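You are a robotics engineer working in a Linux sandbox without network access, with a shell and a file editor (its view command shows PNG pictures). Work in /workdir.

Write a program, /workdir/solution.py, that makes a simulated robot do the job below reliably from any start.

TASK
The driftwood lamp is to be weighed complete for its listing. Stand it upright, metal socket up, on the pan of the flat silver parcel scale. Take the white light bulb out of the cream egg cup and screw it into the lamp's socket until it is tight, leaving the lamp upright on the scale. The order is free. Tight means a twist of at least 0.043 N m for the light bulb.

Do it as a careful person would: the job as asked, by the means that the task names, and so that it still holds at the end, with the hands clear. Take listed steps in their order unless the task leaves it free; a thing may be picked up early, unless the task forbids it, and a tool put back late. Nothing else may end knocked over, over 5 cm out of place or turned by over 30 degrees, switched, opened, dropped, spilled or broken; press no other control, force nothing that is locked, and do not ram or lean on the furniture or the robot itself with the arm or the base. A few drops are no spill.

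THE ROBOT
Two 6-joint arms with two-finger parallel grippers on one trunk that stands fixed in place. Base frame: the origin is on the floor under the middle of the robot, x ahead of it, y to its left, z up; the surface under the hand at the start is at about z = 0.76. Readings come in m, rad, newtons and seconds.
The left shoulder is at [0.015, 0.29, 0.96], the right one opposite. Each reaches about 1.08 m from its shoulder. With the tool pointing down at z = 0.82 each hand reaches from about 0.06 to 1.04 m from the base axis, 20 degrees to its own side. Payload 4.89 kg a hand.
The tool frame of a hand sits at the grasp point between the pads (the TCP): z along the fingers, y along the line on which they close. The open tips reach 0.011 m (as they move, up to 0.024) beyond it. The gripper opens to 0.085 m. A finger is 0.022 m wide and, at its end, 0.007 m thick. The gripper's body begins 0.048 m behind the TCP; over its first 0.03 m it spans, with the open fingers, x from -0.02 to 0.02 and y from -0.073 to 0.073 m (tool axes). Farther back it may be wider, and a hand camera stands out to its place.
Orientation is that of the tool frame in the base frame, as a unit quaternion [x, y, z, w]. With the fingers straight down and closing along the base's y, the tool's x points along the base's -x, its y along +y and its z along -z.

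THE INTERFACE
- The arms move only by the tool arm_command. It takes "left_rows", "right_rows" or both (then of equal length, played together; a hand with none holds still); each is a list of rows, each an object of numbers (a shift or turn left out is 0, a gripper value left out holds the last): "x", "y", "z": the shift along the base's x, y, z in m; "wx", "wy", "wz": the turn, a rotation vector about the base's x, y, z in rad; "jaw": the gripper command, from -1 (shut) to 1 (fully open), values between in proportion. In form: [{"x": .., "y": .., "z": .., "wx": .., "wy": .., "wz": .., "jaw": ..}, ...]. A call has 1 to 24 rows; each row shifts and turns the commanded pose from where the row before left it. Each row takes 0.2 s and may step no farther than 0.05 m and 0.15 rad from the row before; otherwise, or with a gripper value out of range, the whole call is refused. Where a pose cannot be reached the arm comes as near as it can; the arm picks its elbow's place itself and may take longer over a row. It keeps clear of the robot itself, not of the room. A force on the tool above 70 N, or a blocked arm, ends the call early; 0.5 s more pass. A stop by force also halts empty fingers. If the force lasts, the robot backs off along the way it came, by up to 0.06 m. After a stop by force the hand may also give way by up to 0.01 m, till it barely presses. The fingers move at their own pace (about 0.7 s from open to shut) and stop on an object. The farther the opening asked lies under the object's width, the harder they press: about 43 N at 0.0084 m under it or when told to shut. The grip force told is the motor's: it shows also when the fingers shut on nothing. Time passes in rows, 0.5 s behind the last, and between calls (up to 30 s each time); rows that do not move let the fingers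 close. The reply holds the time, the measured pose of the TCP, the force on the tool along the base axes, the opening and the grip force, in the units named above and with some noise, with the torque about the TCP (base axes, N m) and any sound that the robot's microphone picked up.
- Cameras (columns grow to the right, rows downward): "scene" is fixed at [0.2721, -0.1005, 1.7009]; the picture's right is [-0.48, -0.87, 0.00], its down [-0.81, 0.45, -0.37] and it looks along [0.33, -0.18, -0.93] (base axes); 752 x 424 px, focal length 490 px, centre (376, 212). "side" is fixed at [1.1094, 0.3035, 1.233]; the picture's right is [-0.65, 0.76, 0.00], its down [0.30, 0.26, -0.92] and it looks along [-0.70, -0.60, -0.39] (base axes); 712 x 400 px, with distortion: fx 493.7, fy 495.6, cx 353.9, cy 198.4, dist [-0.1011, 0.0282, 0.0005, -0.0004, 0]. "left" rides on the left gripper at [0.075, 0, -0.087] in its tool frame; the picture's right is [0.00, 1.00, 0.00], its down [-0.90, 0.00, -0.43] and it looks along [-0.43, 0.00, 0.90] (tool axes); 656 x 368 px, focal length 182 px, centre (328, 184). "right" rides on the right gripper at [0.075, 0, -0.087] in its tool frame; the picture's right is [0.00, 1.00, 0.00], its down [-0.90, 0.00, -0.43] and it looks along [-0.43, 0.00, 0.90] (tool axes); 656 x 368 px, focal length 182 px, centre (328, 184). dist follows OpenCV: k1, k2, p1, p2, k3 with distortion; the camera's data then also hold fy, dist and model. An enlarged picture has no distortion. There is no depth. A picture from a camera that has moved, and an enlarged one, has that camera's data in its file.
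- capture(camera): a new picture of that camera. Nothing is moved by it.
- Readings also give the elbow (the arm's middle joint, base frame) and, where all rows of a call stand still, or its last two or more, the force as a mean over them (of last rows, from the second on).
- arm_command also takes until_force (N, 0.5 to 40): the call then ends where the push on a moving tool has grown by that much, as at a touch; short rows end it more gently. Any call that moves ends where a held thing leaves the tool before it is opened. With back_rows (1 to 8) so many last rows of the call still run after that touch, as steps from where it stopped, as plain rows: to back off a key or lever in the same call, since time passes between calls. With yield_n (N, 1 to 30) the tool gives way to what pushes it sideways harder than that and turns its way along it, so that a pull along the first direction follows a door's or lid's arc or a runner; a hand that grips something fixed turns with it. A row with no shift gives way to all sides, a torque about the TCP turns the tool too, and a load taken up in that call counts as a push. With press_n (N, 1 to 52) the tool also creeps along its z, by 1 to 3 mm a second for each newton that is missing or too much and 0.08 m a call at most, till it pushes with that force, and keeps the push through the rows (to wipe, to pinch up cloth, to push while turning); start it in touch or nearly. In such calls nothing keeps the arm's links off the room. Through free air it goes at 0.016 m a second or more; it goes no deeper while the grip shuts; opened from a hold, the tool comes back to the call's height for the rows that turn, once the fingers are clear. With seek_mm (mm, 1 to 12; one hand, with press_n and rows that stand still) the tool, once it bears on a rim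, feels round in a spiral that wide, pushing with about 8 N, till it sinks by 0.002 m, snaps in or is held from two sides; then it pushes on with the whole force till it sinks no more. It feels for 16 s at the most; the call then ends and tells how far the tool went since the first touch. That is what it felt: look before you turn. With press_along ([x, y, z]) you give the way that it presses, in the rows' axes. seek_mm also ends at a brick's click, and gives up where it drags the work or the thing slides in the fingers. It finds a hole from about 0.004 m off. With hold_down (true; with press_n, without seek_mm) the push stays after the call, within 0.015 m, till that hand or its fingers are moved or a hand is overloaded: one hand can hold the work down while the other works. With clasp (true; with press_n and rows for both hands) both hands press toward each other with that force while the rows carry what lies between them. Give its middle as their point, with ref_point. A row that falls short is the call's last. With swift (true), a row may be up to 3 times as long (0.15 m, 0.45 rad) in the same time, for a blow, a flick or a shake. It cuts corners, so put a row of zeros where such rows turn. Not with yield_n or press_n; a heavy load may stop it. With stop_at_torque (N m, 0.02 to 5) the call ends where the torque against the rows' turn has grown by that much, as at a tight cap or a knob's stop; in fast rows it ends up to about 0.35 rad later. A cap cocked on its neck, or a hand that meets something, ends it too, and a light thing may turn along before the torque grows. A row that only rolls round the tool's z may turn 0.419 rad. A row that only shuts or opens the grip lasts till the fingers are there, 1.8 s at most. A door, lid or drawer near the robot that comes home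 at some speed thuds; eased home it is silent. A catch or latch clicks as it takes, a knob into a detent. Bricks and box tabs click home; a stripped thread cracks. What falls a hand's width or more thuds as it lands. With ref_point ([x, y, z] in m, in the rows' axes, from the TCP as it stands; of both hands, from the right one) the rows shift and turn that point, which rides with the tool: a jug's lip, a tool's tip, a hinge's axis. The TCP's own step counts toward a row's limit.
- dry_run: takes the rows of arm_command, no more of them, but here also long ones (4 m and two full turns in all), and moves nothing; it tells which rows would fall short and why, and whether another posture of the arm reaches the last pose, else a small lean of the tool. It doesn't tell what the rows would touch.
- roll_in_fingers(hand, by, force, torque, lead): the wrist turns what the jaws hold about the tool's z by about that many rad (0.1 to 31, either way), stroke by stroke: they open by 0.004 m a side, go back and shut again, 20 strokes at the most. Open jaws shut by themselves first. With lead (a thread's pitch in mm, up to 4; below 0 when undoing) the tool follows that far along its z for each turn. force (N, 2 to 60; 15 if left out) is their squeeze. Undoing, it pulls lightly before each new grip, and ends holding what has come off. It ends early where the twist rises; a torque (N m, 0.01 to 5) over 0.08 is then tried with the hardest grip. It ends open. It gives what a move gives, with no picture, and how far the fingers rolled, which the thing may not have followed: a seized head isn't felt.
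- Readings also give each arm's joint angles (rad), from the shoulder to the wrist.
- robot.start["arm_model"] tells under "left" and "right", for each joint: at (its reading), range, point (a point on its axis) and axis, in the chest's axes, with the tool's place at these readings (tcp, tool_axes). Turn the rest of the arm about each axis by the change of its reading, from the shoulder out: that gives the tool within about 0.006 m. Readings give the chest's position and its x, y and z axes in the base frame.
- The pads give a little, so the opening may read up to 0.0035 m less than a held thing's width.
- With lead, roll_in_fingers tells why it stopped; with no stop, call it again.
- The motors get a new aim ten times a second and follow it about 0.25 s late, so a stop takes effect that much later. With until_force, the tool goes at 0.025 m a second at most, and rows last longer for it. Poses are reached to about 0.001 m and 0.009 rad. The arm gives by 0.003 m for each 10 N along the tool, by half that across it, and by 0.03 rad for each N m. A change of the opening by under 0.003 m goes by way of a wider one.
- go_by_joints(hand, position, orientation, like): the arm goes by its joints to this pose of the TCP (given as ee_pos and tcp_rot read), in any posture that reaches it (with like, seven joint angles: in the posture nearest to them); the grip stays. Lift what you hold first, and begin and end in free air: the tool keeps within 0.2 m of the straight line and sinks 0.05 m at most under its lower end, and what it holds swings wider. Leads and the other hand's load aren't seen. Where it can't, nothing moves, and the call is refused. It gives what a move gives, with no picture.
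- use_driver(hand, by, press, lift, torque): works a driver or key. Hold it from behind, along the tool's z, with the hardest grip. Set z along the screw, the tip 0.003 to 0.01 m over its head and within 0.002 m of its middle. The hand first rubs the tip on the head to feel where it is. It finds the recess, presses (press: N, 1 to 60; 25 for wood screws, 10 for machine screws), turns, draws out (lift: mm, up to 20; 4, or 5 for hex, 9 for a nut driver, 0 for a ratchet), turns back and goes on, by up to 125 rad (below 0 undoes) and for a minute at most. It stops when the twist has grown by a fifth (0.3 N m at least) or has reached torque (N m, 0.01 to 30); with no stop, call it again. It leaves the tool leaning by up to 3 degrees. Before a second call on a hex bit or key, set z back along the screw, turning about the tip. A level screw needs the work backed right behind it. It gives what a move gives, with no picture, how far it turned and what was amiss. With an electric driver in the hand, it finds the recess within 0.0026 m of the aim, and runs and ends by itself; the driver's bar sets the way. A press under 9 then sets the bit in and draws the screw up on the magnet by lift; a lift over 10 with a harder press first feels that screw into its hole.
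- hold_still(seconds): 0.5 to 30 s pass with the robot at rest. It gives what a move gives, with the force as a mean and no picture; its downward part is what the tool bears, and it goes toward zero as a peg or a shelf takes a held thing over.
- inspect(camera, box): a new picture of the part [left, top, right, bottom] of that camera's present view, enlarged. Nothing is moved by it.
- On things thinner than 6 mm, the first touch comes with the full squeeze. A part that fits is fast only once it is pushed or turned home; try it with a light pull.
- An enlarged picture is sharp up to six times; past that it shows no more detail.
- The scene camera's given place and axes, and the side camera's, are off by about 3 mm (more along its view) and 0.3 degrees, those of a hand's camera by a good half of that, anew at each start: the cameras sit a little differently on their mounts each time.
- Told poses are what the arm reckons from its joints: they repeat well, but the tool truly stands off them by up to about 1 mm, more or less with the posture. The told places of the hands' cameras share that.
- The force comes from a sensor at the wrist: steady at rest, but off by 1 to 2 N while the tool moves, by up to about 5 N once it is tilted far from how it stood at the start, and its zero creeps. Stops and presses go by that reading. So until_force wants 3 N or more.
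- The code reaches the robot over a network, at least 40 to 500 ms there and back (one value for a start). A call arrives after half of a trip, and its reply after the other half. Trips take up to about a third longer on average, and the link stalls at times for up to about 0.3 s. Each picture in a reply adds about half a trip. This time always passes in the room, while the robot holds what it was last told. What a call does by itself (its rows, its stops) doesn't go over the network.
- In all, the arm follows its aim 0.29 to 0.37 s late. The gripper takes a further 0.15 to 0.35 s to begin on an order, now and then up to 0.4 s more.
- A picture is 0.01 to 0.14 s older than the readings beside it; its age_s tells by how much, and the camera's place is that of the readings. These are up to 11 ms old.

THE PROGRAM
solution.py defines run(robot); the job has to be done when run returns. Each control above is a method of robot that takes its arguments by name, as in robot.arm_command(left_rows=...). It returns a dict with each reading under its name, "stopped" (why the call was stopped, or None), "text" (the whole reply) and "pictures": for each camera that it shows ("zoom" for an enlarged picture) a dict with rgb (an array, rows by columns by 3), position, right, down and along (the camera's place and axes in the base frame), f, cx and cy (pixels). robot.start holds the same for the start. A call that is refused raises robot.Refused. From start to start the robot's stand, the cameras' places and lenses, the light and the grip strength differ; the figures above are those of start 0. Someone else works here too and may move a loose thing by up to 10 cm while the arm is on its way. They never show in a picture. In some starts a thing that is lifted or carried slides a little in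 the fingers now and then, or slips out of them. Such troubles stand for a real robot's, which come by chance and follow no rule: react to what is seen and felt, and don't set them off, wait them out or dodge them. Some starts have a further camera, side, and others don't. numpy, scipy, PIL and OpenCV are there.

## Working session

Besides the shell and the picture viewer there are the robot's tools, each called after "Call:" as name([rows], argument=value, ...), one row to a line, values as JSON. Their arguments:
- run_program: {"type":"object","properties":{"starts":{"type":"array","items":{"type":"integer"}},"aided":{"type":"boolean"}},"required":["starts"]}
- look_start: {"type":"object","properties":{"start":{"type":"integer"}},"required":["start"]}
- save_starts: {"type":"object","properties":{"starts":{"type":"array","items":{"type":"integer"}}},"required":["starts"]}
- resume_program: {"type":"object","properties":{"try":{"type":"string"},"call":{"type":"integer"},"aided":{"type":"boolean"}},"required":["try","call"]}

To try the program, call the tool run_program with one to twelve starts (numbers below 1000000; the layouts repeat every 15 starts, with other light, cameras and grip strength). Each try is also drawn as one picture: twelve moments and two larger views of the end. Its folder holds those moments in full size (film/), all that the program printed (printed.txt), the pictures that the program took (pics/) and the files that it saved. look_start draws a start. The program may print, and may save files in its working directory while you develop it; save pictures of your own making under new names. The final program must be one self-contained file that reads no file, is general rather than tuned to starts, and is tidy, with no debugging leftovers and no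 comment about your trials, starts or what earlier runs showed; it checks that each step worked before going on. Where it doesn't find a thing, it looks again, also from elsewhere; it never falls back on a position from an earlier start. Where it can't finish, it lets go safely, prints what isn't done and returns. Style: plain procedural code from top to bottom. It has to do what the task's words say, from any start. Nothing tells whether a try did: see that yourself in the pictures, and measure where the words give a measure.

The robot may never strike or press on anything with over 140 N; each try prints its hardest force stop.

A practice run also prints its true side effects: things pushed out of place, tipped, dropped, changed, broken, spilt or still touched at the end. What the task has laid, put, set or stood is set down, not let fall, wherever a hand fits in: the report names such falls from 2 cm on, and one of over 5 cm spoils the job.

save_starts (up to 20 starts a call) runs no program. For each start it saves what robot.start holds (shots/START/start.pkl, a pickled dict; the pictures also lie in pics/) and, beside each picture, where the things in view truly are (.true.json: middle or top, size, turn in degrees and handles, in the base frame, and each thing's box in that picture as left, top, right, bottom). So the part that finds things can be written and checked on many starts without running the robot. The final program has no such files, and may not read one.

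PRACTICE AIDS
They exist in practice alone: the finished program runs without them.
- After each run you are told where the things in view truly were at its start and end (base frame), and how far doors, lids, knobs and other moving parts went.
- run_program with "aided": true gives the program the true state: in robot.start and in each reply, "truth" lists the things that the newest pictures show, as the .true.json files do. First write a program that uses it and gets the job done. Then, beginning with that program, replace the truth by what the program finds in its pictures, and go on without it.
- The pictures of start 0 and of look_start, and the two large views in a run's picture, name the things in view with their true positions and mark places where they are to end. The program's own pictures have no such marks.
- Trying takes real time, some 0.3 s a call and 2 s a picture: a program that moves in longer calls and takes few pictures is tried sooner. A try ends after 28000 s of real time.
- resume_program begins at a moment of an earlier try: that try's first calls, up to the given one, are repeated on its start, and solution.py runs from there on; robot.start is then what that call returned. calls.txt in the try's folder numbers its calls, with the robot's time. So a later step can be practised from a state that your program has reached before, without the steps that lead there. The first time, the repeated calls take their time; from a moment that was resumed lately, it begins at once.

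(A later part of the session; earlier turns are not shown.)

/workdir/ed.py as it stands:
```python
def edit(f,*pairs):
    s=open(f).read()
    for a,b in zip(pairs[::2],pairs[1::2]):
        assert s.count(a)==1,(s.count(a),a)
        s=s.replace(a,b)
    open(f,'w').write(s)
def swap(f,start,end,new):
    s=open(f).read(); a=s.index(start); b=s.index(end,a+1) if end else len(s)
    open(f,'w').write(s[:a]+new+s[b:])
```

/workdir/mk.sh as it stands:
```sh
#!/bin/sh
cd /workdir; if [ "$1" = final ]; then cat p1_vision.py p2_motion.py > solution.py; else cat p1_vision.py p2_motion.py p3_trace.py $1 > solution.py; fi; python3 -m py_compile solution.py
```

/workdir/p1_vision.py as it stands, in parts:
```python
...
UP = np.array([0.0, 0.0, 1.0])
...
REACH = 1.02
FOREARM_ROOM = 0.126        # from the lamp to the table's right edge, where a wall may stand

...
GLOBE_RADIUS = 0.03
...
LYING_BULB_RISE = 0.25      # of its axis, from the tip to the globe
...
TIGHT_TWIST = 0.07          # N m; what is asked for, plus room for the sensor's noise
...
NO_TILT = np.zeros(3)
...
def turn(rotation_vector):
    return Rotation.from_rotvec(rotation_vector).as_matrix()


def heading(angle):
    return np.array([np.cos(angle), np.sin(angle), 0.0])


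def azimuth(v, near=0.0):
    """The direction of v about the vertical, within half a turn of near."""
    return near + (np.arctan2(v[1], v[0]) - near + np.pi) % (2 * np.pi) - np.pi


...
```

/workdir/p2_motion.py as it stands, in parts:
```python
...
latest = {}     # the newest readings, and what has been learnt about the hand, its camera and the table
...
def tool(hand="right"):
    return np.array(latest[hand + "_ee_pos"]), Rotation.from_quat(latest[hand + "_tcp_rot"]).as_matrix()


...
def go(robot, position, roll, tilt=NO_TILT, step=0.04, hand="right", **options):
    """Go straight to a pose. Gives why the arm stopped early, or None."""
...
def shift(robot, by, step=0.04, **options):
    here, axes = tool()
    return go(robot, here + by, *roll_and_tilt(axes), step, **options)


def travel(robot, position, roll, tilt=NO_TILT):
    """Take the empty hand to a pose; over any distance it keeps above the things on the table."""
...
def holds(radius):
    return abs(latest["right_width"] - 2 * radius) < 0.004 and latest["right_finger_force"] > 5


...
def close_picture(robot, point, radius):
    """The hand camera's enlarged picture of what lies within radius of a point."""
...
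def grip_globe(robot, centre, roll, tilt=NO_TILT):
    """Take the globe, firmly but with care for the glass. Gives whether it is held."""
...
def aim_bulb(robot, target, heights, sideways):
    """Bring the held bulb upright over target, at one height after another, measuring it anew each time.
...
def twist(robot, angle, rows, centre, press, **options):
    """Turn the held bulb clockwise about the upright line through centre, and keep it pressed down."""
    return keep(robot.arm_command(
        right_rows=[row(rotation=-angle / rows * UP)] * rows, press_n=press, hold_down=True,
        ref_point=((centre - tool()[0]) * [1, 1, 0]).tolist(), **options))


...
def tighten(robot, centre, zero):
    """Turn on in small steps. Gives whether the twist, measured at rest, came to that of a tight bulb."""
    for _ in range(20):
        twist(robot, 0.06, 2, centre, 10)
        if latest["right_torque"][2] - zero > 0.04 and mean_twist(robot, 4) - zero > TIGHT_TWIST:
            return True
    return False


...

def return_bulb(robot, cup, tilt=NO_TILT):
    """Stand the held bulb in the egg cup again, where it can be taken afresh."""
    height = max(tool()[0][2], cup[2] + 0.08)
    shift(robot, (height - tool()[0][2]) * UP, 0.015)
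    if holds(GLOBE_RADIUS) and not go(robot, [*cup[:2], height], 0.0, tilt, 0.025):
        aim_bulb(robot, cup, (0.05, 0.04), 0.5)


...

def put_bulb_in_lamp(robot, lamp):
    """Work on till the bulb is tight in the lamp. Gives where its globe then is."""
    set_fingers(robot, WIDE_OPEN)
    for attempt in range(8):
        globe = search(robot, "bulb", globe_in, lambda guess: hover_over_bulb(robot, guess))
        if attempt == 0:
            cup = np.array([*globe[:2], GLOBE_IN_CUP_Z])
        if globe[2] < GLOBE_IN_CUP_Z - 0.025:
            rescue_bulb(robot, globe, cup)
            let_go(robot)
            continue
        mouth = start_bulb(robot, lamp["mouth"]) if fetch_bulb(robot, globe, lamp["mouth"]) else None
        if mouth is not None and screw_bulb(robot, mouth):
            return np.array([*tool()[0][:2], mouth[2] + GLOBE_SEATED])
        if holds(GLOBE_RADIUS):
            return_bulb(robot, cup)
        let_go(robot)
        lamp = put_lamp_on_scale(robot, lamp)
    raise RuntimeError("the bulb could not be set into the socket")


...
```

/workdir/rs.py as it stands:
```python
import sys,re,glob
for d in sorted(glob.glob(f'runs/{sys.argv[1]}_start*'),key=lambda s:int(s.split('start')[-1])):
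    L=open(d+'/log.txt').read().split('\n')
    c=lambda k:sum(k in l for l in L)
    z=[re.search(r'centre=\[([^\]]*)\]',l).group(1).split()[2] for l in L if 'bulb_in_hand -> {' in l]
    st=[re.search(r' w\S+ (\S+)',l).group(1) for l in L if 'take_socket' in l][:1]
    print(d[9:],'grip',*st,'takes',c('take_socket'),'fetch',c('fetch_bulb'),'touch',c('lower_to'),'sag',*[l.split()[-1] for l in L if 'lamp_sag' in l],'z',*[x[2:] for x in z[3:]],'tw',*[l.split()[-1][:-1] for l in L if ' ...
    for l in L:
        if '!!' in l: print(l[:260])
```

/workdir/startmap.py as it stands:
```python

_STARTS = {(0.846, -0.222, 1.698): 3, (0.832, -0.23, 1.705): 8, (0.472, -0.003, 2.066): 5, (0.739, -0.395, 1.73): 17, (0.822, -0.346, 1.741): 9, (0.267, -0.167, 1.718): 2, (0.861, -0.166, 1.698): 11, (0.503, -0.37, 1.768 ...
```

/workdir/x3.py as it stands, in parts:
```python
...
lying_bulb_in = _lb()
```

Call:
resume_program(try="018_start11", call=115, aided=true)

```text
start 11: the program ran to its end; ended at 206 s after 1 calls; force stops 0; side effects: lamp/cap is still touched; picture: runs/020_start11/film.png
truly, at the start (base frame, m): driftwood lamp middle [0.639, -0.044, 0.803], turned 178.0 degrees; parcel scale pan top [0.503, -0.55, 0.778], turned -90.0 degrees; parcel scale middle [0.485, -0.55, 0.769], turned -90.0 degrees; lamp switch middle [0.631, -0.014, 0.806], slid to 0.0 (shut 0.0, open 0.007); parcel scale tare button middle [0.399, -0.605, 0.779], slid to -0.0 (shut 0.0, open 0.002); lamp cord middle [0.648, -0.395, 0.764]; towel tassel middle [0.751, -0.003, 0.782]; woven basket middle [0.819, 0.078, 0.847], turned -90.0 degrees; towel tassel middle [0.763, -0.008, 0.778]; towel tassel middle [0.781, -0.013, 0.78]; towel tassel middle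 [0.796, -0.014, 0.782]; lamp plug middle [0.785, -0.46, 0.769], turned 0.0 degrees; fringed towel middle [0.811, 0.075, 0.78], its own corners [[0.87, 0.136, 0.783], [0.872, 0.013, 0.776], [0.879, 0.014, 0.797], [0.875, 0.136, 0.793]], 26% lying open; towel tassel middle [0.815, -0.014, 0.782]; round wooden tray middle [0.816, 0.07, 0.771], turned -90.0 degrees; plastic wrap middle [0.813, 0.229, 0.798]
truly, at the end (base frame, m): driftwood lamp middle [0.507, -0.537, 0.843], turned 100.0 degrees; parcel scale pan top [0.503, -0.55, 0.778], turned -90.0 degrees; light bulb middle [0.854, -0.218, 0.9], turned 133.0 degrees; china egg cup middle [0.85, -0.22, 0.781], turned -90.0 degrees; blue egg cup middle [0.88, -0.335, 0.791], turned -90.0 degrees; towel tassel middle [0.832, -0.014, 0.782]; towel tassel middle [0.847, -0.013, 0.781]; towel tassel middle [0.815, -0.014, 0.782]; towel tassel middle [0.796, -0.014, 0.782]; towel tassel middle [0.866, -0.009, 0.778]; towel tassel middle [0.781, -0.013, 0.78]; towel tassel middle [0.763, -0.008, 0.778]; towel tassel middle [0.751, -0.003, 0.782]; sponge middle [0.875, -0.47, 0.776]; lamp plug middle [0.779, -0.463, 0.769], turned 3.0 degrees; coffee mug middle [0.519, 0.496, 0.819], turned -90.0 degrees
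truly, parts that move: lamp switch slides from 0 (shut) to 7 (open) mm: 0 at the start, 0 to 0 on the way, 0 at the end; parcel scale tare button slides from 0 (shut) to 2 (open) mm: -0 at the start, -0 to -0 on the way, -0 at the end
[ 0.8504 -0.2187  0.9223] 0.0597 32.1 [0.103, 0.682, 0.0, 1.546, 2.897, 1.632, 0.079] (np.float64(0.0021186432753088624), array([ 0.0028, -0.6726,  0.    ]))
[('light bulb', [0.854, -0.218, 0.9], 10, [0.06, 0.06, 0.106]), ('china egg cup', [0.85, -0.22, 0.781], 0, [0.048, 0.048, 0.042])]
```

```bash
cd /workdir && python3 - <<'EOF'
from ed import *
swap('p2_motion.py','def return_bulb','def put_bulb_in_lamp','''def return_bulb(robot, cup, roll, tilt=NO_TILT):
    """Bring the held bulb upright over the egg cup, from where it can be taken afresh."""
    height = max(tool()[0][2], cup[2] + 0.08)
    shift(robot, (height - tool()[0][2]) * UP, 0.015)
    if holds(GLOBE_RADIUS) and not go(robot, [*cup[:2], height], roll, tilt, 0.025):
        aim_bulb(robot, cup, (0.06, 0.045, 0.04), 0.6)


def rescue_bulb(robot, globe, cup):
    """Bring a fallen bulb to the cleared place with its globe toward the robot, or from there over the egg cup."""
    tip = -lying_bulb_in(close_picture(robot, globe, 0.09), globe)
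    place, swing = latest["cleared place"][:2], -azimuth(tip)
    if abs(swing) < 0.8 and np.linalg.norm(globe[:2] - place) < 0.07:
        lean, roll = 0.6, 2.6
        tilt = lean * np.cross(tip, UP)
        travel(robot, globe + 0.09 * turn(tilt) @ UP, -swing, tilt)
        if grip_globe(robot, globe, -swing, tilt):
            return_bulb(robot, cup, roll, (np.pi / 2 - LYING_BULB_RISE - lean) * np.cross(UP, heading(roll)))
        return
    roll = min((azimuth(side * tip, -swing / 2) for side in (1, -1)), key=lambda r: abs(r + swing / 2))
    travel(robot, globe + 0.08 * UP, roll)
    if grip_globe(robot, globe, roll) and not shift(robot, 0.07 * UP, 0.015):
        go(robot, [*place, globe[2] + 0.07], roll + swing, step=0.025)


''')
edit('p2_motion.py','return_bulb(robot, cup)\n','return_bulb(robot, cup, 0.0)\n','attempt in range(8)','attempt in range(10)')
EOF
cat > plan.py <<'EOF'
PLAN = {
 9: [(_drop,'fetch_bulb',3,0.3,0.075)],
 13: [(_drop,'fetch_bulb',3,0.7,0.075)],
 11: [(_drop,'fetch_bulb',4,0.2,0.075)],
 12: [(_drop,'fetch_bulb',3,0.1,0.075)],
}
EOF
./mk.sh "startmap.py x3.py plan.py"
```

```text
(no output)
```

Call:
run_program(starts=[9,11,12,13], aided=true)

```text
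start 9: the program ran to its end; ended at 393 s after 216 calls; force stops 0; side effects: none; picture: runs/021_start9/film.png
truly, at the start (base frame, m): driftwood lamp middle [0.639, 0.006, 0.803], turned 178.0 degrees; parcel scale pan top [0.503, -0.5, 0.778], turned -90.0 degrees; lamp switch middle [0.631, 0.036, 0.806], slid to 0.0 (shut 0.0, open 0.007); woven basket middle [0.819, 0.127, 0.847], turned -90.0 degrees; lamp cord middle [0.648, -0.345, 0.764]; plastic wrap middle [0.813, 0.279, 0.798]; towel tassel middle [0.751, 0.047, 0.782]; fringed towel middle [0.812, 0.125, 0.78], its own corners [[0.87, 0.186, 0.783], [0.872, 0.063, 0.776], [0.879, 0.064, 0.797], [0.875, 0.186, 0.793]], 26% lying open; espresso cup middle [0.801, 0.279, 0.797], turned -90.0 degrees; towel tassel middle [0.763, 0.041, 0.778]; parcel scale middle [0.485, -0.5, 0.769], turned -90.0 degrees; round wooden tray middle [0.817, 0.12, 0.771], turned -90.0 degrees; towel tassel middle [0.781, 0.037, 0.78]; square saucer middle [0.813, 0.278, 0.767], turned -88.0 degrees; towel tassel middle [0.796, 0.036, 0.782]; towel tassel middle [0.815, 0.036, 0.782]
truly, at the end (base frame, m): driftwood lamp middle [0.502, -0.487, 0.843], turned 101.0 degrees; parcel scale pan top [0.503, -0.5, 0.778], turned -90.0 degrees; light bulb middle [0.5, -0.478, 0.938], turned 29.0 degrees; coffee mug middle [0.519, 0.546, 0.819], turned -90.0 degrees; lamp switch middle [0.497, -0.478, 0.872], slid to 0.0 (shut 0.0, open 0.007); footed bowl middle [0.628, 0.462, 0.794], turned -90.0 degrees; china coaster middle [0.518, 0.556, 0.766], turned -90.0 degrees; lamp cord middle [0.629, -0.39, 0.767]; parcel scale middle [0.485, -0.5, 0.769], turned -90.0 degrees; smoked glass leaf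 dish middle [0.674, 0.578, 0.772], turned -90.0 degrees
truly, parts that move: lamp switch slides from 0 (shut) to 7 (open) mm: 0 at the start, 0 to 0 on the way, 0 at the end; parcel scale tare button slides from 0 (shut) to 2 (open) mm: -0 at the start, -0 to -0 on the way, -0 at the end; spray cleaner trigger turns from 0 (shut) to 20 (open) degrees: -0 at the start, -0 to -0 on the way, -0 at the end; centre contact slides from 0 (shut) to 2 (open) mm: -0 at the start, -0 to 1.2 on the way, 1.2 at the end
Done: the lamp stands on the scale with its bulb screwed tight.

start 11: the program ran to its end; ended at 315 s after 188 calls; force stops 0; side effects: none; picture: runs/021_start11/film.png
truly, at the start (base frame, m): driftwood lamp middle [0.639, -0.044, 0.803], turned 178.0 degrees; parcel scale pan top [0.503, -0.55, 0.778], turned -90.0 degrees; parcel scale middle [0.485, -0.55, 0.769], turned -90.0 degrees; lamp switch middle [0.631, -0.014, 0.806], slid to 0.0 (shut 0.0, open 0.007); parcel scale tare button middle [0.399, -0.605, 0.779], slid to -0.0 (shut 0.0, open 0.002); lamp cord middle [0.648, -0.395, 0.764]; towel tassel middle [0.751, -0.003, 0.782]; woven basket middle [0.819, 0.078, 0.847], turned -90.0 degrees; towel tassel middle [0.763, -0.008, 0.778]; towel tassel middle [0.781, -0.013, 0.78]; towel tassel middle [0.796, -0.014, 0.782]; lamp plug middle [0.785, -0.46, 0.769], turned 0.0 degrees; fringed towel middle [0.811, 0.075, 0.78], its own corners [[0.87, 0.136, 0.783], [0.872, 0.013, 0.776], [0.879, 0.014, 0.797], [0.875, 0.136, 0.793]], 26% lying open; towel tassel middle [0.815, -0.014, 0.782]; round wooden tray middle [0.816, 0.07, 0.771], turned -90.0 degrees; plastic wrap middle [0.813, 0.229, 0.798]
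truly, at the end (base frame, m): driftwood lamp middle [0.503, -0.542, 0.843], turned 87.0 degrees; parcel scale pan top [0.503, -0.55, 0.778], turned -90.0 degrees; coffee mug middle [0.519, 0.496, 0.819], turned -90.0 degrees; light bulb middle [0.504, -0.533, 0.938], turned 74.0 degrees; china coaster middle [0.518, 0.506, 0.766], turned -90.0 degrees; footed bowl middle [0.627, 0.413, 0.794], turned -90.0 degrees; lamp switch middle [0.5, -0.533, 0.872], slid to 0.0 (shut 0.0, open 0.007); smoked glass leaf dish middle [0.674, 0.528, 0.772], turned -90.0 degrees; lamp cord middle [0.634, -0.44, 0.766]
truly, parts that move: lamp switch slides from 0 (shut) to 7 (open) mm: 0 at the start, 0 to 0 on the way, 0 at the end; parcel scale tare button slides from 0 (shut) to 2 (open) mm: -0 at the start, -0 to -0 on the way, -0 at the end; spray cleaner trigger turns from 0 (shut) to 20 (open) degrees: -0 at the start, -0 to -0 on the way, -0 at the end; centre contact slides from 0 (shut) to 2 (open) mm: -0 at the start, -0 to -0 on the way, -0 at the end
Done: the lamp stands on the scale with its bulb screwed tight.

start 12: the program ran to its end; ended at 447 s after 225 calls; force stops 0; side effects: none; picture: runs/021_start12/film.png
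truly, at the start (base frame, m): driftwood lamp middle [0.689, -0.044, 0.803], turned 178.0 degrees; parcel scale pan top [0.553, -0.55, 0.778], turned -90.0 degrees; parcel scale middle [0.535, -0.55, 0.769], turned -90.0 degrees; lamp cord middle [0.698, -0.395, 0.764]; parcel scale tare button middle [0.449, -0.605, 0.779], slid to -0.0 (shut 0.0, open 0.002); towel tassel middle [0.801, -0.003, 0.782]; towel tassel middle [0.813, -0.008, 0.778]; woven basket middle [0.869, 0.078, 0.847], turned -90.0 degrees; towel tassel middle [0.831, -0.013, 0.78]; lamp plug middle [0.835, -0.46, 0.769], turned 0.0 degrees; fringed towel middle [0.861, 0.075, 0.78], its own corners [[0.92, 0.136, 0.783], [0.922, 0.013, 0.776], [0.929, 0.014, 0.797], [0.925, 0.136, 0.793]], 26% lying open; towel tassel middle [0.846, -0.014, 0.782]; plastic wrap middle [0.863, 0.229, 0.798]; round wooden tray middle [0.866, 0.07, 0.771], turned -90.0 degrees; espresso cup middle [0.851, 0.229, 0.797], turned -90.0 degrees; footed bowl middle [0.677, 0.413, 0.794], turned -90.0 degrees
truly, at the end (base frame, m): driftwood lamp middle [0.556, -0.544, 0.843], turned 100.0 degrees; parcel scale pan top [0.553, -0.55, 0.778], turned -90.0 degrees; coffee mug middle [0.569, 0.496, 0.819], turned -90.0 degrees; light bulb middle [0.554, -0.535, 0.938], turned 177.0 degrees; china coaster middle [0.568, 0.506, 0.766], turned -90.0 degrees; footed bowl middle [0.677, 0.413, 0.794], turned -90.0 degrees; lamp switch middle [0.551, -0.535, 0.872], slid to 0.0 (shut 0.0, open 0.007); right long flap middle [0.585, 0.744, 0.931], turned to 104.0 degrees (shut 0.0, open 150.0)
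truly, parts that move: parcel scale tare button slides from 0 (shut) to 2 (open) mm: -0 at the start, -0 to -0 on the way, -0 at the end; right long flap turns from 0 (shut) to 150 (open) degrees: 104 at the start, 104 to 104 on the way, 104 at the end; lamp switch slides from 0 (shut) to 7 (open) mm: 0 at the start, 0 to 0 on the way, 0 at the end; centre contact slides from 0 (shut) to 2 (open) mm: -0 at the start, -0 to -0 on the way, -0 at the end
Done: the lamp stands on the scale with its bulb screwed tight.

start 13: the program ran to its end; ended at 423 s after 225 calls; force stops 0; side effects: none; picture: runs/021_start13/film.png
truly, at the start (base frame, m): driftwood lamp middle [0.639, -0.044, 0.803], turned 178.0 degrees; parcel scale pan top [0.503, -0.55, 0.778], turned -90.0 degrees; lamp switch middle [0.631, -0.014, 0.806], slid to 0.0 (shut 0.0, open 0.007); lamp cord middle [0.648, -0.395, 0.764]; parcel scale middle [0.485, -0.55, 0.769], turned -90.0 degrees; woven basket middle [0.819, 0.077, 0.847], turned -90.0 degrees; towel tassel middle [0.751, -0.003, 0.782]; towel tassel middle [0.763, -0.009, 0.778]; towel tassel middle [0.781, -0.013, 0.78]; lamp plug middle [0.785, -0.46, 0.769], turned 0.0 degrees; parcel scale tare button middle [0.399, -0.605, 0.779], slid to -0.0 (shut 0.0, open 0.002); fringed towel middle [0.811, 0.075, 0.78], its own corners [[0.87, 0.136, 0.783], [0.872, 0.013, 0.776], [0.879, 0.014, 0.797], [0.875, 0.136, 0.793]], 26% lying open; towel tassel middle [0.796, -0.014, 0.782]; plastic wrap middle [0.813, 0.229, 0.798]; towel tassel middle [0.815, -0.014, 0.782]; round wooden tray middle [0.817, 0.07, 0.771], turned -90.0 degrees
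truly, at the end (base frame, m): driftwood lamp middle [0.51, -0.532, 0.843], turned 90.0 degrees; parcel scale pan top [0.503, -0.55, 0.778], turned -90.0 degrees; coffee mug middle [0.519, 0.496, 0.819], turned -90.0 degrees; light bulb middle [0.51, -0.523, 0.938], turned -160.0 degrees; china coaster middle [0.518, 0.506, 0.766], turned -90.0 degrees; footed bowl middle [0.628, 0.412, 0.794], turned -90.0 degrees; lamp switch middle [0.506, -0.523, 0.872], slid to 0.0 (shut 0.0, open 0.007); smoked glass leaf dish middle [0.674, 0.528, 0.772], turned -90.0 degrees; lamp cord middle [0.633, -0.438, 0.766]
truly, parts that move: lamp switch slides from 0 (shut) to 7 (open) mm: 0 at the start, 0 to 0 on the way, 0 at the end; parcel scale tare button slides from 0 (shut) to 2 (open) mm: -0 at the start, -0 to -0 on the way, -0 at the end; spray cleaner trigger turns from 0 (shut) to 20 (open) degrees: -0 at the start, -0 to -0 on the way, -0 at the end; centre contact slides from 0 (shut) to 2 (open) mm: -0 at the start, -0 to 1.2 on the way, 1.2 at the end
Done: the lamp stands on the scale with its bulb screwed tight.
```

```bash
cd /workdir && for s in 9 11 12 13; do echo == $s $(grep -c rescue_bulb runs/021_start$s/log.txt) rescues; grep -E "!!" runs/021_start$s/log.txt | cut -c1-200;  grep -B2 -A2 "return_bulb" runs/021_start$s/log.txt | grep -E "in_hand|let_go" | sed 's/ w0.*//' | cut -c1-110; done; python3 rs.py 021 | sed 's/ z .* tw/ tw/'; ./mk.sh final; awk 'length>120' solution.py; python3 -m pyflakes solution.py 2>&1 | head; python3 - <<'EOF'
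import ast,re
s=open('/workdir/solution.py').read(); t=ast.parse(s)
names=[n.name for n in t.body if isinstance(n,ast.FunctionDef)]+[x.id for n in t.body if isinstance(n,ast.Assign) for x in ast.walk(n.targets[0]) if isinstance(x,ast.Name)]
print('unused:',[n for n in names if len(re.findall(r'\b'+n+r'\b',s))<2], len(s.split('\n')))
EOF
```

```text
== 9 2 rescues
 212.9   bulb_in_hand -> {centre=[ 0.8491 -0.1695  0.9036] axis=[0.    0.005 1.   ]} @[0.8488, -0.1697, 0.903]
 214.4   bulb_in_hand -> {centre=[ 0.849  -0.1694  0.8883] axis=[-0.005  0.005  1.   ]} @[0.8485, -0.1696, 0.8
 222.6 let_go -> None @[0.8484, -0.1699, 0.9416]
== 11 0 rescues
  !! 132.1 [0.6117, -0.4647, 0.9582] 0.0756 None ['heard: thud']
== 12 2 rescues
 239.9   bulb_in_hand -> {centre=[ 0.9001 -0.2194  0.9032] axis=[0.    0.005 1.   ]} @[0.8921, -0.215, 0.9077]
 242.2   bulb_in_hand -> {centre=[ 0.9003 -0.2197  0.8883] axis=[0. 0. 1.]} @[0.8926, -0.2155, 0.893]
 251.2 let_go -> None @[0.8926, -0.2159, 0.9468]
== 13 2 rescues
 219.7   bulb_in_hand -> {centre=[ 0.8506 -0.2201  0.9034] axis=[ 0.    -0.005  1.   ]} @[0.852, -0.2213, 0.90
 221.5   bulb_in_hand -> {centre=[ 0.8505 -0.2204  0.8878] axis=[0.    0.005 1.   ]} @[0.8521, -0.2213, 0.8867
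 230.0 let_go -> None @[0.8526, -0.2218, 0.9409]
start9 grip 40.0 takes 2 fetch 3 touch 3 sag -0.0010 tw 0.001 0.055 0.052 0.110 None: rescue_bulb return_bulb rescue_bulb nopip 0
start11 grip 33.6 takes 3 fetch 3 touch 4 sag 0.0100 0.0005 tw 0.003 0.062 0.067 0.080 None: nopip 0
  !! 132.1 [0.6117, -0.4647, 0.9582] 0.0756 None ['heard: thud']
start12 grip 31.4 takes 2 fetch 3 touch 3 sag 0.0015 tw -0.001 -0.007 0.022 0.040 0.115 None: lamp_close_in rescue_bulb return_bulb rescue_bulb nopip 0
start13 grip 42.9 takes 2 fetch 3 touch 3 sag 0.0015 tw 0.015 0.060 0.045 0.035 0.085 0.160 None: rescue_bulb return_bulb rescue_bulb nopip 0
python3.13: No module named pyflakes
unused: ['run'] 922
```

```bash
cd /workdir && python3 - <<'EOF'
from ed import *
edit('p1_vision.py','FOREARM_ROOM = 0.126','FOREARM_ROOM = 0.123')
edit('p2_motion.py','''    """Turn on in small steps. Gives whether the twist, measured at rest, came to that of a tight bulb."""''',
'''    """Turn on in small steps, one beyond where the twist at rest is a tight bulb's. Gives whether it came to that."""''',
'''> TIGHT_TWIST:
            return True''','''> TIGHT_TWIST:
            twist(robot, 0.06, 2, centre, 10)
            return True''')
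EOF
./mk.sh final; awk 'length>120' solution.py; grep -nE "open\(|_log|truth|print" solution.py
```

```text
919:        print("Done: the lamp stands on the scale with its bulb screwed tight.")
921:        print(f"Not done: {undone} ({trouble}).")
```

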